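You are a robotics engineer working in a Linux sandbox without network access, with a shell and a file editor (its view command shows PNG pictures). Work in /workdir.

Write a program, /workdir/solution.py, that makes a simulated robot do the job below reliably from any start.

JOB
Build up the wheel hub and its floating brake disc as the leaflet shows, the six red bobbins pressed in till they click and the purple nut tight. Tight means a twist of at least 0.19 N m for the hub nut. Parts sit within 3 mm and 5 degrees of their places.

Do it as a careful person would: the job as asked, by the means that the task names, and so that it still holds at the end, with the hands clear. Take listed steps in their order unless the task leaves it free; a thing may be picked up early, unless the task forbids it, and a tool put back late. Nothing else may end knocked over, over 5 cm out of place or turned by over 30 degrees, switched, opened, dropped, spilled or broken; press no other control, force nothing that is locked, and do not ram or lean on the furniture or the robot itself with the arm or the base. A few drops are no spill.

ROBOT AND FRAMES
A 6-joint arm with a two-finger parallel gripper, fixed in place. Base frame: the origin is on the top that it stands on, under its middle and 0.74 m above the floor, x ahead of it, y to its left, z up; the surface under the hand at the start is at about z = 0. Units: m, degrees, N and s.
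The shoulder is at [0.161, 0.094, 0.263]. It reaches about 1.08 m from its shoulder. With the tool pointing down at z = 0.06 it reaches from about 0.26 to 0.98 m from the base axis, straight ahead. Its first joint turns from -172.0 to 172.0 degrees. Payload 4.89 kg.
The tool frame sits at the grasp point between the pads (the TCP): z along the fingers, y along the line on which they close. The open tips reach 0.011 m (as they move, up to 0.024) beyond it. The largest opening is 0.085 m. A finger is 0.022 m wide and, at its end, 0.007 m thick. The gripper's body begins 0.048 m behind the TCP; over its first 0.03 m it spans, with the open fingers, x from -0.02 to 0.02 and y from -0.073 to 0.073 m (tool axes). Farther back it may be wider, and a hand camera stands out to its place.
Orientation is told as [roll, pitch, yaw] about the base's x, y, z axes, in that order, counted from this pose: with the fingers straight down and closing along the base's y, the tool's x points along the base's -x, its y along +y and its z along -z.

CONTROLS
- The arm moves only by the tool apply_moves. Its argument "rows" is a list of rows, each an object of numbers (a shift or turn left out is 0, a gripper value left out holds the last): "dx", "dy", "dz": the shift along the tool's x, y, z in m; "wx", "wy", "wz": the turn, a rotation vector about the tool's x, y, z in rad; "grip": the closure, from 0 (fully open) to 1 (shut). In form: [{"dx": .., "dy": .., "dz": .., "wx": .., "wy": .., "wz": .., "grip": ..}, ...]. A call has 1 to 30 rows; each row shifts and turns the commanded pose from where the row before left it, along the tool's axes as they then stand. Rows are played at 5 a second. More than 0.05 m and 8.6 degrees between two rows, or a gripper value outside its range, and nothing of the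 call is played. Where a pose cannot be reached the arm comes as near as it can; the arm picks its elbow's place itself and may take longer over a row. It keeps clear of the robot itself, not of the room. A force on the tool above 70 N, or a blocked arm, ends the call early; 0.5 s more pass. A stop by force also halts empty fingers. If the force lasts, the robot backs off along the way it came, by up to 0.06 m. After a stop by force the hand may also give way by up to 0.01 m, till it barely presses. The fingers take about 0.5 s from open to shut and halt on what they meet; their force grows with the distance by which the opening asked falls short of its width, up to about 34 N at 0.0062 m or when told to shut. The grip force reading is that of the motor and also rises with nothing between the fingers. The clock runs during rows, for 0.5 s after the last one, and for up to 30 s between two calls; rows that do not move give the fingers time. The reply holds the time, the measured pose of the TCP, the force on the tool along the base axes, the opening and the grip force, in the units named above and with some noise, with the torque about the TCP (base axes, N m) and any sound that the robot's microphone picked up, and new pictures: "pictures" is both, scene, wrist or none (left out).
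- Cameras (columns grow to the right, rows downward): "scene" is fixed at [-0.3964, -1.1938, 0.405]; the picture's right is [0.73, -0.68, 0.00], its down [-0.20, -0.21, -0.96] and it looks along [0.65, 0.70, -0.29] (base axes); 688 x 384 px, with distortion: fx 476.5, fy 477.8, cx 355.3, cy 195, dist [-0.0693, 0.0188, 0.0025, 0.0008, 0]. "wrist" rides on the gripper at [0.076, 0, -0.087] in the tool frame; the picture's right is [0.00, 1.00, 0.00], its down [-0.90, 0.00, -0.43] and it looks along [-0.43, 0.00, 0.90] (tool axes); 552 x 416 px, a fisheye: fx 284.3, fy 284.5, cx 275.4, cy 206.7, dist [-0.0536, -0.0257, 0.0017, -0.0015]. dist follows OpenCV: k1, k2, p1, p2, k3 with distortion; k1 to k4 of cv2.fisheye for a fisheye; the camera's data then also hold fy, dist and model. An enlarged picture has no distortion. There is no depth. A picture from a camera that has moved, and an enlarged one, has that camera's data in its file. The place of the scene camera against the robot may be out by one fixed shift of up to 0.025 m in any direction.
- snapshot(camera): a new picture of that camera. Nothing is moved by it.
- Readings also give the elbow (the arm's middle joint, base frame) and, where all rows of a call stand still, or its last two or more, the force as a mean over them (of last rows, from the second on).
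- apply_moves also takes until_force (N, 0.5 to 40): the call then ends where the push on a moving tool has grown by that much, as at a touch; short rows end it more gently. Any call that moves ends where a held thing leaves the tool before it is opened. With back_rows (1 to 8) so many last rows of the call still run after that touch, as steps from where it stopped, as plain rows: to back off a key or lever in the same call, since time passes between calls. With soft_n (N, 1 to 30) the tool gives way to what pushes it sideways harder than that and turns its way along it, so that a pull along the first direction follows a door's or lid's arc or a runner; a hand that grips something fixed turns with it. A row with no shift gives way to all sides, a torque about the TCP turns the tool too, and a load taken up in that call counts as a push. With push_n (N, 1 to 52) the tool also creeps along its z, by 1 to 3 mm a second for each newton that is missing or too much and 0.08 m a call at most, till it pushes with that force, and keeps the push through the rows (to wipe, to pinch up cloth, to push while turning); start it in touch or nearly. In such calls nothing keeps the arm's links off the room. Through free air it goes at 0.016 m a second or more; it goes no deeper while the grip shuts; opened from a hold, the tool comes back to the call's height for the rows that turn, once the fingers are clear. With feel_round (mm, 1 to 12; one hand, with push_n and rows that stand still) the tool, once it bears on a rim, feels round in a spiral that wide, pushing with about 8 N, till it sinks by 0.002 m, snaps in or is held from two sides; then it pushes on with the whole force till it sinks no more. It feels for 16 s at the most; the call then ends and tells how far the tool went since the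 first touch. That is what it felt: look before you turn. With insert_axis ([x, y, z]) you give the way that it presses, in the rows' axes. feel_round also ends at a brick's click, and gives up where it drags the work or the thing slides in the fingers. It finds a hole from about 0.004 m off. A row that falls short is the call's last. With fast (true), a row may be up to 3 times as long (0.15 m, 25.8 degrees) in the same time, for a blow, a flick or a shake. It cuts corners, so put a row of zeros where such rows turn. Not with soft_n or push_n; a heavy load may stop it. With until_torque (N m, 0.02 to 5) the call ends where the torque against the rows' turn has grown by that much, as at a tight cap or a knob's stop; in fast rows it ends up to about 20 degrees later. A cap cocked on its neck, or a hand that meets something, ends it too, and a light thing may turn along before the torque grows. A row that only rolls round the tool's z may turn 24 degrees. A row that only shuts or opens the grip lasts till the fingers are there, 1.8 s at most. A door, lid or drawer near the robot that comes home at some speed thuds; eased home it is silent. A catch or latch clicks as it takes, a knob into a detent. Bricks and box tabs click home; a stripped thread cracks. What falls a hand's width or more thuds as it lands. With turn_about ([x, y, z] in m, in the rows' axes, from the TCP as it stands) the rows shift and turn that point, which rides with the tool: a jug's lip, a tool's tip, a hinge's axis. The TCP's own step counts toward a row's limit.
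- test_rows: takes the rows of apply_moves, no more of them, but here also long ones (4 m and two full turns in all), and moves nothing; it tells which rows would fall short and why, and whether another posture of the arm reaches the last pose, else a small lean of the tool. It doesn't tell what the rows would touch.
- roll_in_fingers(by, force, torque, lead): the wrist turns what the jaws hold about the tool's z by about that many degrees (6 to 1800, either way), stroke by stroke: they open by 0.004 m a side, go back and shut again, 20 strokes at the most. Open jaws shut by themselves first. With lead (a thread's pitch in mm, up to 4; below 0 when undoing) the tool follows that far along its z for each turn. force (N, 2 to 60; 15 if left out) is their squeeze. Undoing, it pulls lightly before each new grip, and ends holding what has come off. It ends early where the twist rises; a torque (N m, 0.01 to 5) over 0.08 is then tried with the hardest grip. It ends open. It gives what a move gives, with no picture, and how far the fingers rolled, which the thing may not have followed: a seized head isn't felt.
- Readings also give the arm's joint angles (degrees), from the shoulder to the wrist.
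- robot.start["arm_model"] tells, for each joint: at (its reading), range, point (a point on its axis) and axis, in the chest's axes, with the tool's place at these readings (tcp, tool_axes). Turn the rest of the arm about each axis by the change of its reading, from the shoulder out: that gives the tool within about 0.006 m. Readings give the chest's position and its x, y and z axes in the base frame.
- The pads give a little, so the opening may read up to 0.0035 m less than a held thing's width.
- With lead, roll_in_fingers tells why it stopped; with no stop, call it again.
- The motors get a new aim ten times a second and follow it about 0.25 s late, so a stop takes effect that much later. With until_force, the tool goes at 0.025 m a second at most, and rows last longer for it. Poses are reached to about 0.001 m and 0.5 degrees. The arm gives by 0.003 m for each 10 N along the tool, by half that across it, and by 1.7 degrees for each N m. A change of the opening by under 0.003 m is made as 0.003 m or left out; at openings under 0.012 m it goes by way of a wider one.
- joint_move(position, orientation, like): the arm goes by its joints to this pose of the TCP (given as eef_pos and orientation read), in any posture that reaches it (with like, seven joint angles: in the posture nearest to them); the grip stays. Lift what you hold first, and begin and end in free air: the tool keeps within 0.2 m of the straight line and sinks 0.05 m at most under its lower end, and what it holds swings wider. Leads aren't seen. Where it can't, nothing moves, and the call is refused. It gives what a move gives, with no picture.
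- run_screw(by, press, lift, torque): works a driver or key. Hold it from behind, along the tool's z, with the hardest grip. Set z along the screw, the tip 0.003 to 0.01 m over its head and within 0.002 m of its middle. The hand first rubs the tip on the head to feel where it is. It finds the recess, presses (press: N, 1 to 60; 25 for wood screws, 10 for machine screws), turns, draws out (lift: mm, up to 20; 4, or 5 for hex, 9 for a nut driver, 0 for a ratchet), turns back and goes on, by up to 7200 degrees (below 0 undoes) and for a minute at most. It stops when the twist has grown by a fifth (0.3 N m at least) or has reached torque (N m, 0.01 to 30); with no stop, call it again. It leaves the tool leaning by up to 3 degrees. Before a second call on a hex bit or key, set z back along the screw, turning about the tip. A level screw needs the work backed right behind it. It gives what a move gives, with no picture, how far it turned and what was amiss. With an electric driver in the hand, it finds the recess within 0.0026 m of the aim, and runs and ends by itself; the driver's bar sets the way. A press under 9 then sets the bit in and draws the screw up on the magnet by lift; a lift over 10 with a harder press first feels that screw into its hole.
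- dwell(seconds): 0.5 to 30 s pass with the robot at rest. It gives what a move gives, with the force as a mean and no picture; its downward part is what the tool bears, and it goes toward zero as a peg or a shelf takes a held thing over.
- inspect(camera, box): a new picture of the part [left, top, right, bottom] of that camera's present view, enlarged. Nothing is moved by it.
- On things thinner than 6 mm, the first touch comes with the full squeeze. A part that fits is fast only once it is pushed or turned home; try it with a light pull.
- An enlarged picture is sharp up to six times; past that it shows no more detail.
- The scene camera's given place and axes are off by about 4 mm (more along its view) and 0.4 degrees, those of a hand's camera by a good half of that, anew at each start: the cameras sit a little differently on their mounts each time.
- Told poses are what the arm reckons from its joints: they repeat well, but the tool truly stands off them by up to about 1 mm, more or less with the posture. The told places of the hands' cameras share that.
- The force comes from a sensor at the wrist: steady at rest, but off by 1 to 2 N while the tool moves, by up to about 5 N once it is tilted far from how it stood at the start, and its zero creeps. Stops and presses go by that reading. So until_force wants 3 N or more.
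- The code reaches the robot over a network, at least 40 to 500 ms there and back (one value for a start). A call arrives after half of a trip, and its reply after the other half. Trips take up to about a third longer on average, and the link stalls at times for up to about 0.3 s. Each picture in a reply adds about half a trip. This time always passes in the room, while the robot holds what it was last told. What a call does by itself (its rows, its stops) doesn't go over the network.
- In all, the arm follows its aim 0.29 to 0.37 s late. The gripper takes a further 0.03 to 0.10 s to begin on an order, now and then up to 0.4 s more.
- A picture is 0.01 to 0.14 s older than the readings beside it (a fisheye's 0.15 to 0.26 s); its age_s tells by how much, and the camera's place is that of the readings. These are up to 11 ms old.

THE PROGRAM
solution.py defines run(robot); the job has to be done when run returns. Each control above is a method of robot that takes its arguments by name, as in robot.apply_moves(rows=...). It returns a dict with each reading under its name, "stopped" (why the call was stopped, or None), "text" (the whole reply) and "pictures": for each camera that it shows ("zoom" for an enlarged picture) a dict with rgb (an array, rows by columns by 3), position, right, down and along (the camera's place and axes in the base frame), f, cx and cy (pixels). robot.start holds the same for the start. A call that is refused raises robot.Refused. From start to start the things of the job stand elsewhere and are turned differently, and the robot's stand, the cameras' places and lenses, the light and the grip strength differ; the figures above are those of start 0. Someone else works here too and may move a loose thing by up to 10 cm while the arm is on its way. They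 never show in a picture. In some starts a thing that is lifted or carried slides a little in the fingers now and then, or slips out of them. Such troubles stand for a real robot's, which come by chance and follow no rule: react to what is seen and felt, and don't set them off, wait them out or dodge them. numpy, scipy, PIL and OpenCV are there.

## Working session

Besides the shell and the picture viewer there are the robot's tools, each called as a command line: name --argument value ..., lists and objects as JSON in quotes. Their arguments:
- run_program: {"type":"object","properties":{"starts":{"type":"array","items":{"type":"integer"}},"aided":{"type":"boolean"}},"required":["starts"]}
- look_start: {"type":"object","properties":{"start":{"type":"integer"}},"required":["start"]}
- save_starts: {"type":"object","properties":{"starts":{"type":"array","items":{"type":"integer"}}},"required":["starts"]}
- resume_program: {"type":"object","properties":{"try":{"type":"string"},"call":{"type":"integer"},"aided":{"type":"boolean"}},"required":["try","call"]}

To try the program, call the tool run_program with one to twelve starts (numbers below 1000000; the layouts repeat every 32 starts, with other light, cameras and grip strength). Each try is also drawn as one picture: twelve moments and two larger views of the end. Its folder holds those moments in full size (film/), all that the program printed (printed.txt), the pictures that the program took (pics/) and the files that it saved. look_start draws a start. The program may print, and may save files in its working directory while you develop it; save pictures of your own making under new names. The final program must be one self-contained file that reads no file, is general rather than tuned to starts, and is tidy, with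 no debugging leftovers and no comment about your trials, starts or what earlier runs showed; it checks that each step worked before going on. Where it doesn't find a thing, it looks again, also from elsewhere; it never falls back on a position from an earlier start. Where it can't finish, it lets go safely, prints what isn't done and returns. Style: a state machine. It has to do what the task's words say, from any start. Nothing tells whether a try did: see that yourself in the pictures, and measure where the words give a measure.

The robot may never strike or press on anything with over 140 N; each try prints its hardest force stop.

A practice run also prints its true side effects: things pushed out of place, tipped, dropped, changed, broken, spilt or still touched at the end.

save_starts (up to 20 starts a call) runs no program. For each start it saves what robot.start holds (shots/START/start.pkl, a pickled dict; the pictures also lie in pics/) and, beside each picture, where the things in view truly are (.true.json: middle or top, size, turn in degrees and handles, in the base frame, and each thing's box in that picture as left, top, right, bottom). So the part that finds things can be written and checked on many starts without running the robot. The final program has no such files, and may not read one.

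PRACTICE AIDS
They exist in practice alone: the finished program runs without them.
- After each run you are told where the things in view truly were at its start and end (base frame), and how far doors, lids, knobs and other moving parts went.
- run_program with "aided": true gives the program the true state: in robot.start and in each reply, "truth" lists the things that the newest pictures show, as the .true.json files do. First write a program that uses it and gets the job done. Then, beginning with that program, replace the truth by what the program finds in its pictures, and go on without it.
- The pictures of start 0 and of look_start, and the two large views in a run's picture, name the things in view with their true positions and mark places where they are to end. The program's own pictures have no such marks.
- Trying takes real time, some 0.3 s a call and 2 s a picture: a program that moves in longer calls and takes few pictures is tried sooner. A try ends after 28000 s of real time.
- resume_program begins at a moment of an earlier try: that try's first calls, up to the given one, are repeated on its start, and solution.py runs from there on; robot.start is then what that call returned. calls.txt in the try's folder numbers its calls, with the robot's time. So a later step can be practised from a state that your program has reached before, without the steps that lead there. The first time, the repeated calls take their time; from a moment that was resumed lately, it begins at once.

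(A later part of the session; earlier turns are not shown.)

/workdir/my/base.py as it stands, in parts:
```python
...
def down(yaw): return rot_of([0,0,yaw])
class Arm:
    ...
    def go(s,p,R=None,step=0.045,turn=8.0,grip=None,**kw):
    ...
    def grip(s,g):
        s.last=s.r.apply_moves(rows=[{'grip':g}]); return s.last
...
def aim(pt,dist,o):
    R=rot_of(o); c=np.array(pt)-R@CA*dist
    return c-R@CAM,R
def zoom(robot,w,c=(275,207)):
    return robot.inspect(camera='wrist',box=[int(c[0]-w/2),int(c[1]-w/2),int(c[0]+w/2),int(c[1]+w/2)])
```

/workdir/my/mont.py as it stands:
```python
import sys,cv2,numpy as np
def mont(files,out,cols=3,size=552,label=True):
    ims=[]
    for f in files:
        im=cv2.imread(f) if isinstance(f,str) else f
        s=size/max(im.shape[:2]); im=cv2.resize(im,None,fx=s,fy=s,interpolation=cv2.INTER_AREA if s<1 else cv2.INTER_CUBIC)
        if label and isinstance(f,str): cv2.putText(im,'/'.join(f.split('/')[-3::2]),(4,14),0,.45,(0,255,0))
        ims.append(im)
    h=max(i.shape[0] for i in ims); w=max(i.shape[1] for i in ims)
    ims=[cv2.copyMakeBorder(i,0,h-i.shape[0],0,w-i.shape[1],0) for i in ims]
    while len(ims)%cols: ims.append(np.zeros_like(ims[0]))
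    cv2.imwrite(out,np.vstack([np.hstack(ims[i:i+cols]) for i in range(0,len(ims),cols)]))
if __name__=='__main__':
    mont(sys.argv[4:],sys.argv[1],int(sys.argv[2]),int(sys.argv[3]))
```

View /workdir/my/a.png

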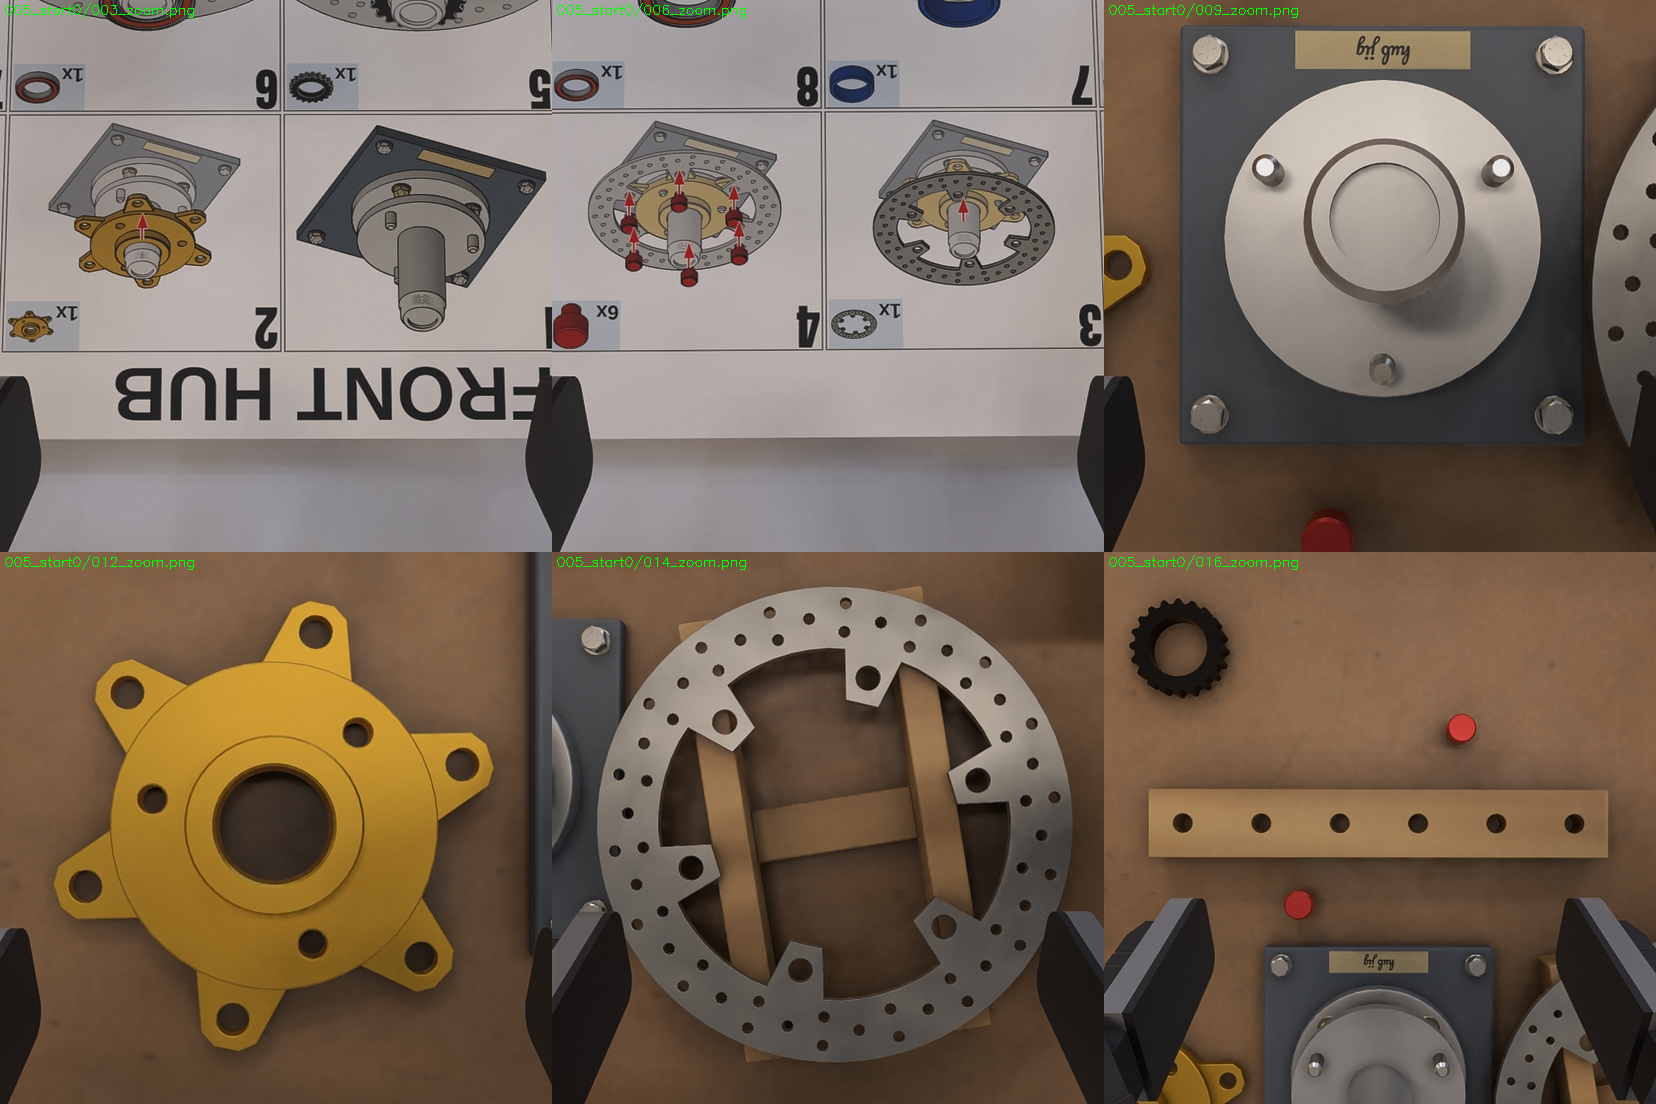

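View /workdir/my/b.png

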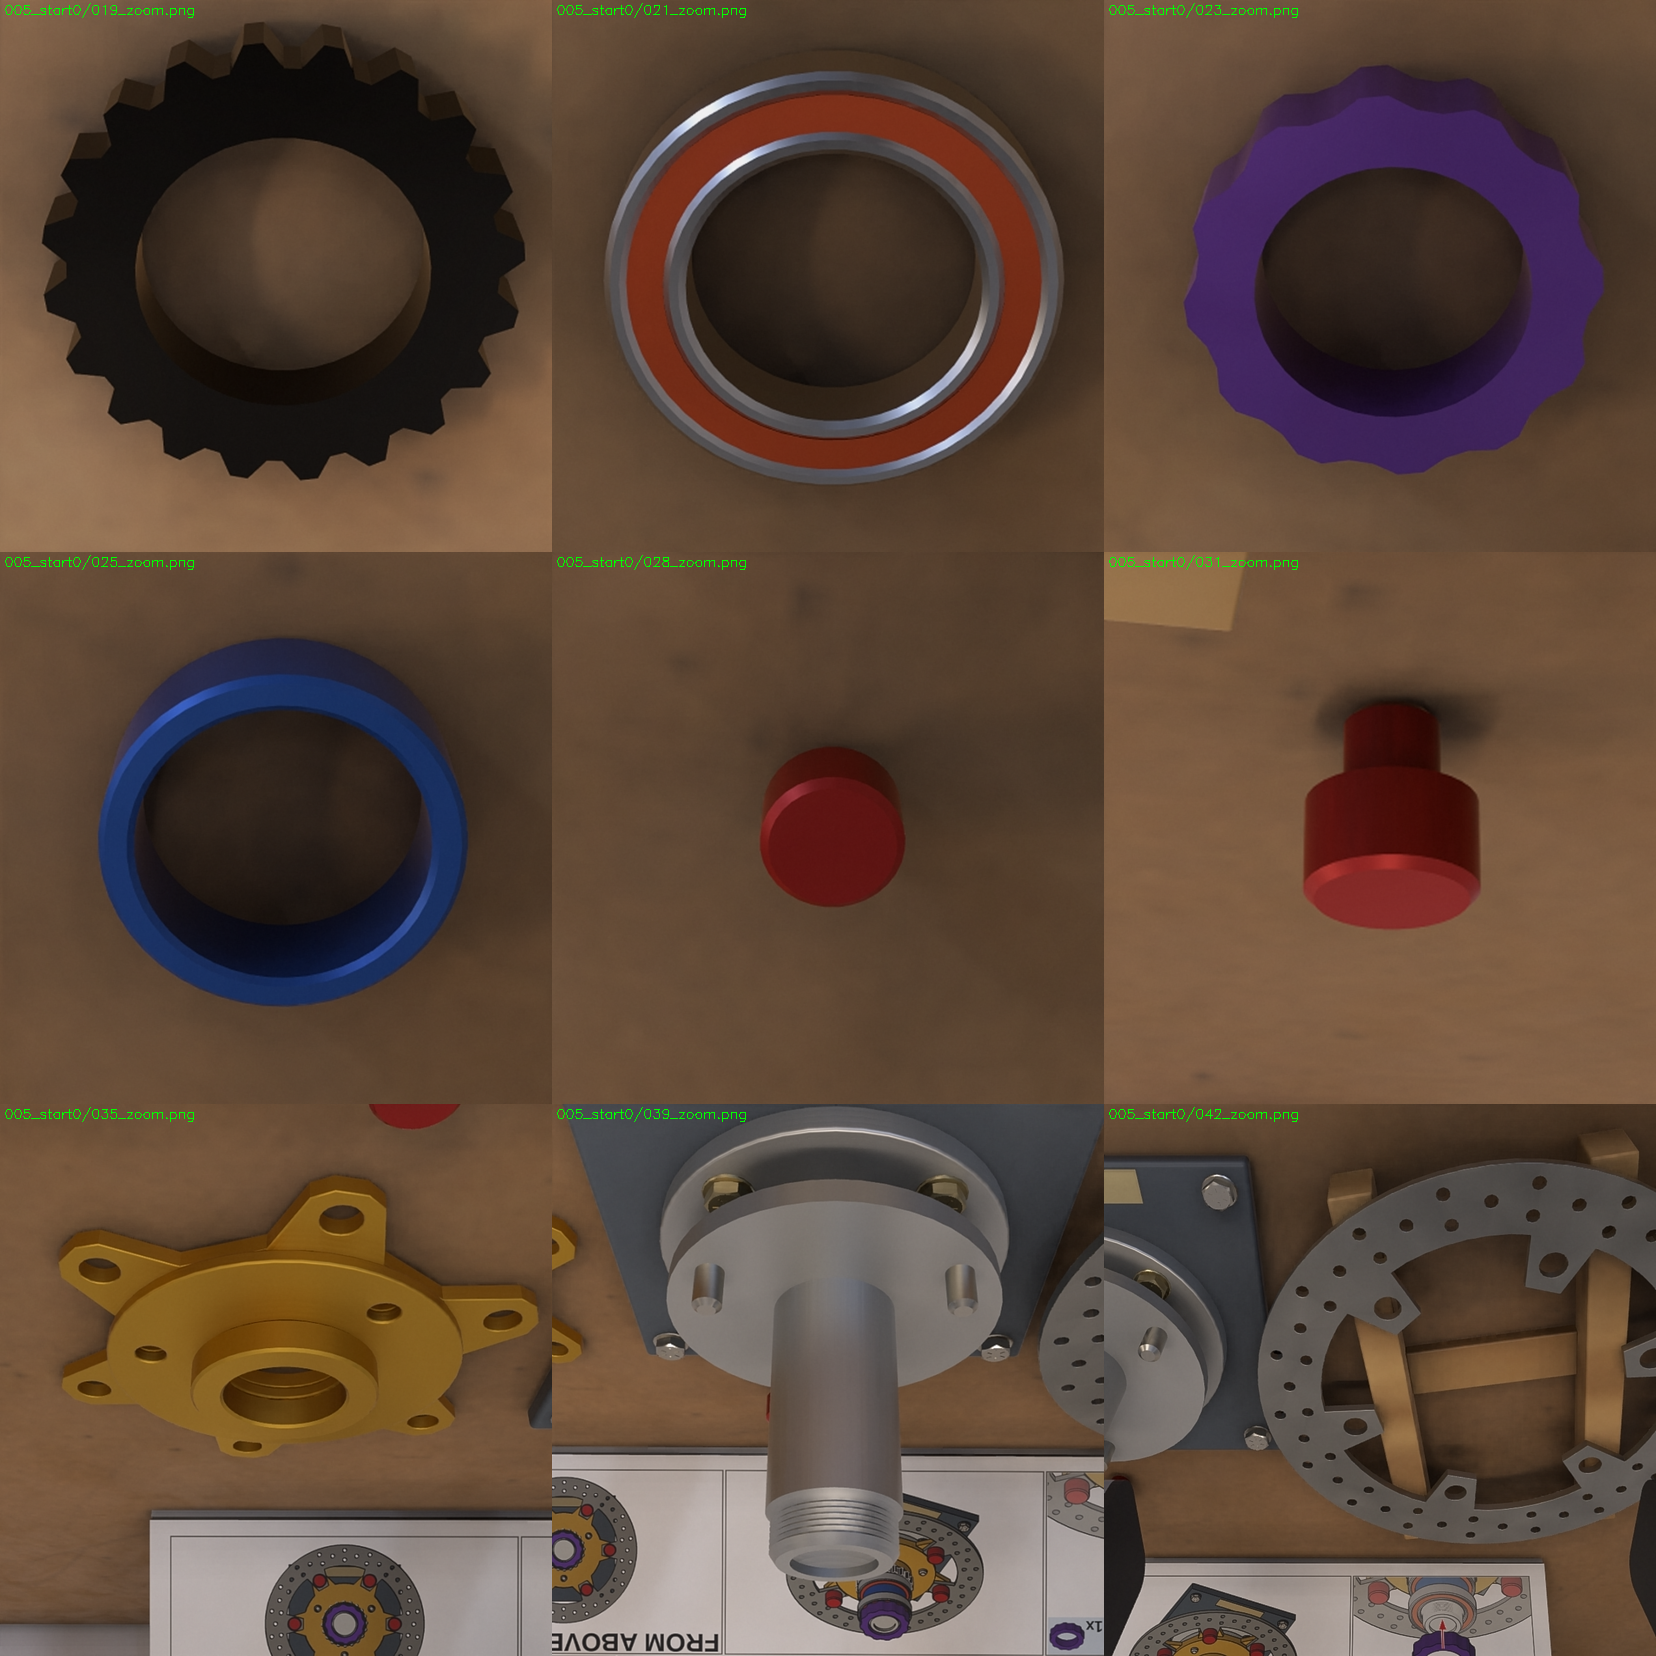

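```bash
cd /workdir; python3 -c "
import json,collections
S=collections.defaultdict(set)
for i in range(32):
    for c in ('scene','wrist'):
        for x in json.load(open(f'shots/{i}/pics/000_{c}.true.json'))['things']:
            S[x['name']].add((tuple(x['size']),tuple(x['foot_top_z'])))
            if x['name'] in('bobbin board','disc rest','leaflet') and c=='scene': print(i,x['name'],x['centre'],x['yaw'])
for k,v in S.items(): print(k,v)
" | tail -60
cat my/base.py > solution.py; cat >> solution.py <<'E'
def run(robot):
    a=Arm(robot); out=[]
    def shot(tag,pt,d,o,w):
        p,R=aim(pt,d,o)
        a.go(p,R); robot.apply_moves(rows=[{}]*3); z=zoom(robot,w)
        out.append((tag,z['pictures']['zoom'],{k:v for k,v in a.last.items() if k!='pictures'}))
    a.go([0.30,-0.46,0.38])
    H=[0.24,-0.46,0.05]
    for yaw in (0,60,0,-60,-120,-180,-235):
        shot('hub',H,0.24,[0,0,yaw],190)
    for yaw in (-180,-90,0):
        shot('hub',H,0.21,[0,25,yaw],200)
        shot('hub',H,0.35,[0,20,yaw],130)
    shot('hub',H,0.24,[0,-25,0],190)
    shot('hub',H,0.24,[0,-25,-60],190)
    a.go([0.24,-0.46,0.22],down(0))
    for yaw in (0,-90,-180):
        shot('disc',[0.248,-0.293,0.024],0.27,[0,10,yaw],220)
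    for yaw in (-180,-90,0):
        shot('carrier',[0.257,-0.612,0.01],0.24,[0,0,yaw],180)
    shot('carrier',[0.257,-0.612,0.01],0.24,[0,25,0],180)
    for tag,p in (('ring',[-0.027,-0.582,0.005]),('bearing',[0.024,-0.714,0.005]),('nut',[0.127,-0.805,0.006]),('spacer',[0.188,-0.911,0.008]),('bobbin',[0.12,-0.64,0.01])):
        for yaw in (-20,-150):
            shot(tag,p,0.17,[0,0,yaw],110)
    a.go([0.1,-0.7,0.12],down(-80))
    for g in (0,0.25,0.5,0.65,0.8,0.9,1.0):
        r=a.grip(g); r=robot.apply_moves(rows=[{}]*3,pictures='wrist'); print(g,r['opening'],r['grasp_force'])
        z=robot.inspect(camera='scene',box=[230,100,430,300])
    pickle.dump(out,open('cal0.pkl','wb'))
E
```

```text
0 leaflet [0.489, -0.46, 0.133] -90.0
0 disc rest [0.248, -0.293, 0.011] -81.0
1 bobbin board [0.417, -0.163, 0.009] -45.0
1 disc rest [0.341, 0.106, 0.011] -53.0
2 bobbin board [0.18, -0.46, 0.009] -90.0
3 bobbin board [0.382, -0.198, 0.009] -45.0
4 bobbin board [0.13, -0.46, 0.009] -90.0
4 disc rest [0.271, -0.149, 0.011] -95.0
7 bobbin board [0.18, -0.41, 0.009] -90.0
8 bobbin board [0.18, -0.31, 0.009] -90.0
8 leaflet [0.589, -0.31, 0.133] -90.0
9 bobbin board [0.453, -0.198, 0.009] -45.0
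10 bobbin board [0.417, -0.233, 0.009] -45.0
10 leaflet [0.706, 0.055, 0.133] -45.0
10 disc rest [0.32, 0.049, 0.011] -58.0
11 leaflet [-0.139, 0.46, 0.133] 90.0
12 bobbin board [0.13, -0.46, 0.009] -90.0
13 bobbin board [0.18, -0.46, 0.009] -90.0
14 bobbin board [0.268, 0.46, 0.009] 90.0
15 leaflet [0.589, -0.41, 0.133] -90.0
15 disc rest [0.256, -0.141, 0.011] -98.0
16 leaflet [0.539, -0.36, 0.133] -90.0
16 disc rest [0.293, -0.129, 0.011] -111.0
18 leaflet [0.539, -0.41, 0.133] -90.0
18 disc rest [0.314, -0.166, 0.011] -107.0
18 bobbin board [0.13, -0.41, 0.009] -90.0
19 bobbin board [0.417, -0.233, 0.009] -45.0
20 bobbin board [0.18, -0.41, 0.009] -90.0
21 disc rest [0.253, -0.157, 0.011] -114.0
21 leaflet [0.589, -0.46, 0.133] -90.0
22 leaflet [0.577, -0.437, 0.133] -89.0
22 disc rest [0.324, -0.173, 0.011] -112.0
22 bobbin board [0.18, -0.46, 0.009] -90.0
23 leaflet [0.696, 0.129, 0.133] -44.0
23 disc rest [0.285, 0.139, 0.011] -45.0
24 bobbin board [0.163, 0.417, 0.009] 45.0
25 leaflet [0.375, 0.51, 0.133] 1.0
25 disc rest [0.1, 0.256, 0.011] 3.0
25 bobbin board [0.41, 0.13, 0.009] 0.0
26 bobbin board [0.417, -0.163, 0.009] -45.0
27 bobbin board [0.18, -0.41, 0.009] -90.0
28 leaflet [0.589, -0.46, 0.133] -90.0
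28 disc rest [0.323, -0.175, 0.011] -120.0
28 bobbin board [0.18, -0.46, 0.009] -90.0
29 disc rest [0.239, -0.165, 0.011] -109.0
30 leaflet [0.706, 0.126, 0.133] -45.0
31 bobbin board [0.13, -0.46, 0.009] -90.0
31 disc rest [0.272, -0.173, 0.011] -119.0
31 leaflet [0.539, -0.46, 0.133] -90.0
disc carrier {((0.145, 0.13, 0.019), (0.0, 0.019))}
floating brake disc {((0.2, 0.197, 0.004), (0.022, 0.026))}
toothed ring {((0.058, 0.058, 0.009), (0.0, 0.009))}
wheel bearing {((0.055, 0.055, 0.01), (0.0, 0.01))}
bearing spacer {((0.044, 0.044, 0.015), (0.0, 0.015))}
disc bobbin {((0.017, 0.017, 0.02), (0.009, 0.029)), ((0.017, 0.017, 0.02), (-0.003, 0.02)), ((0.017, 0.017, 0.02), (0.0, 0.02)), ((0.017, 0.017, 0.02), (-0.002, 0.018)), ((0.017, 0.017, 0.02), (0.01, 0.03)), ((0.017, 0.017, 0.02), (-0.007, 0.022)), ((0.017, 0.017, 0.02), (0.008, 0.028))}
hub nut {((0.05, 0.05, 0.012), (0.0, 0.012))}
leaflet {((0.42, 0.193, 0.265), (0.0, 0.265))}
disc rest {((0.106, 0.19, 0.022), (0.0, 0.022))}
bobbin board {((0.27, 0.04, 0.018), (0.0, 0.018))}
```

run_program --starts '[0]'

```text
start 0: the program ran to its end; ended at 159 s after 120 calls; force stops 0; side effects: none; picture: runs/006_start0/film.png
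truly, at the start (base frame, m): disc carrier middle [0.257, -0.612, 0.01], turned -72.0 degrees; floating brake disc middle [0.248, -0.293, 0.024], turned -73.0 degrees; toothed ring middle [-0.027, -0.582, 0.005], turned 69.0 degrees; wheel bearing middle [0.388, -0.808, 0.005], turned 41.0 degrees; bearing spacer middle [0.188, -0.911, 0.008], turned 169.0 degrees; wheel bearing middle [0.024, -0.714, 0.005], turned -151.0 degrees; disc bobbin middle [0.128, -0.507, 0.01], turned 147.0 degrees; disc bobbin middle [0.146, -0.589, 0.01], turned 12.0 degrees; disc bobbin middle [0.329, -0.478, 0.01], turned 77.0 degrees; disc bobbin middle [0.12, -0.64, 0.01], turned -86.0 degrees; disc bobbin middle [0.031, -0.23, 0.01], turned -100.0 degrees; disc bobbin middle [0.024, -0.412, 0.01], turned -24.0 degrees; hub nut middle [0.127, -0.805, 0.006], turned -169.0 degrees; leaflet middle [0.489, -0.46, 0.133], turned -90.0 degrees; disc rest middle [0.248, -0.293, 0.011], turned -81.0 degrees
truly, at the end (base frame, m): disc carrier middle [0.257, -0.612, 0.01], turned -72.0 degrees; floating brake disc middle [0.248, -0.293, 0.024], turned -73.0 degrees; toothed ring middle [-0.027, -0.582, 0.005], turned 69.0 degrees; wheel bearing middle [0.388, -0.808, 0.005], turned 41.0 degrees; bearing spacer middle [0.188, -0.911, 0.008], turned 169.0 degrees; wheel bearing middle [0.024, -0.714, 0.005], turned -151.0 degrees; disc bobbin middle [0.128, -0.507, 0.01], turned 147.0 degrees; disc bobbin middle [0.146, -0.589, 0.01], turned 12.0 degrees; disc bobbin middle [0.329, -0.478, 0.01], turned 77.0 degrees; disc bobbin middle [0.12, -0.64, 0.01], turned -86.0 degrees; disc bobbin middle [0.031, -0.23, 0.01], turned -100.0 degrees; disc bobbin middle [0.024, -0.412, 0.01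], turned -24.0 degrees; hub nut middle [0.127, -0.805, 0.006], turned -169.0 degrees; leaflet middle [0.495, -0.386, 0.133], turned -92.0 degrees; bobbin board middle [0.08, -0.46, 0.009], turned -90.0 degrees; disc rest middle [0.248, -0.293, 0.011], turned -81.0 degrees
0 0.0851 0.0
0.25 0.064 0.0
0.5 0.0419 0.0
0.65 0.03 0.1
0.8 0.0172 0.1
0.9 0.0083 0.1
1.0 0.0 25.0
```

View /workdir/runs/006_start0/film.png

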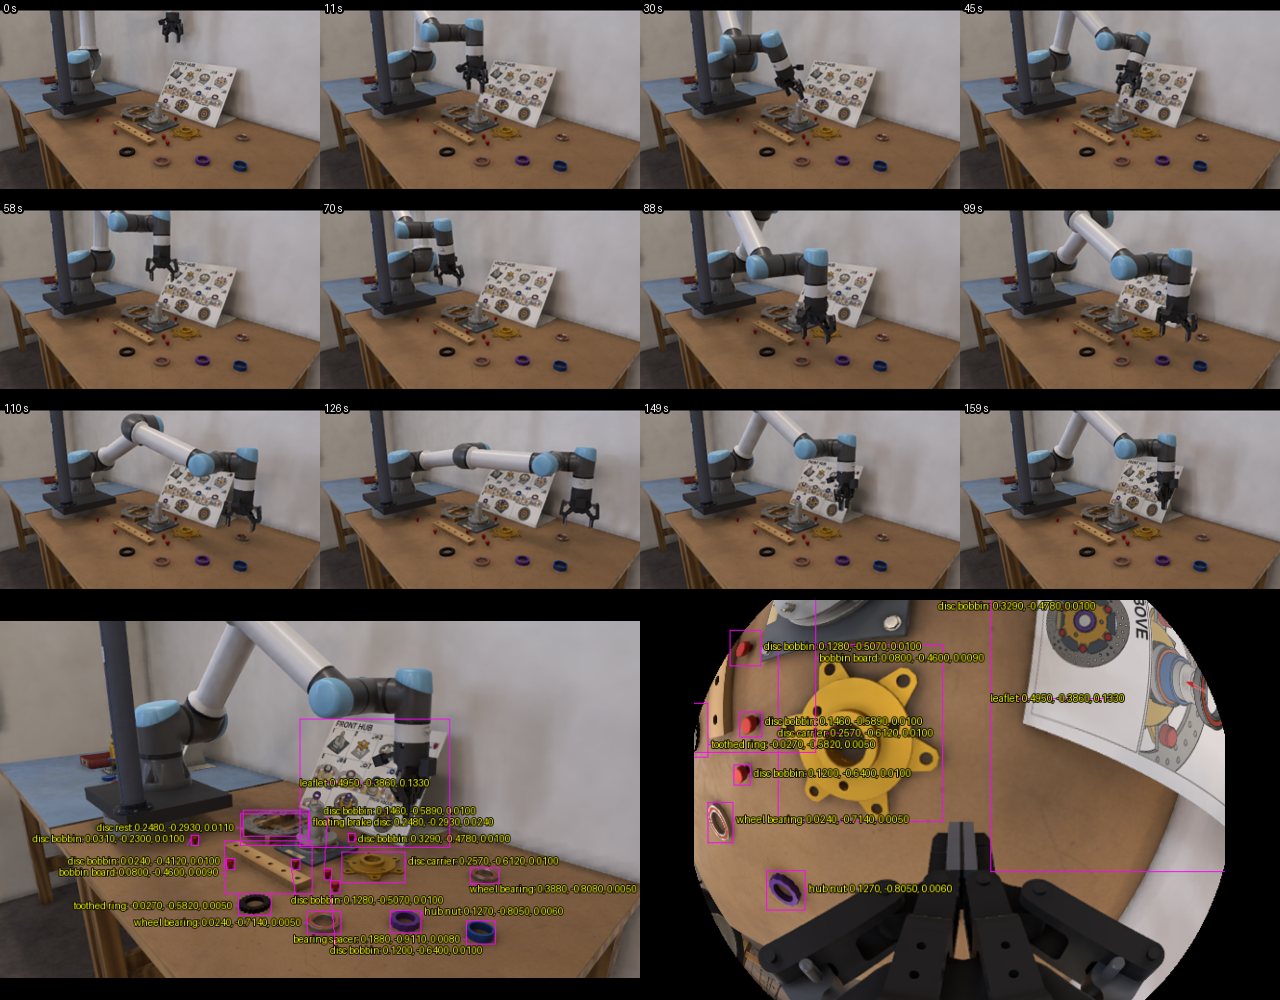

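```bash
cd /workdir; ls runs/006_start0; F=(runs/006_start0/pics/*zoom.png); python3 my/mont.py my/a.png 6 300 ${F[@]:0:32}; python3 my/mont.py my/b.png 4 500 ${F[@]:32:7} runs/006_start0/pics/*wrist.png
```

```text
cal0.pkl
calls.txt
film
film.png
pics
printed.txt
solution.py
```

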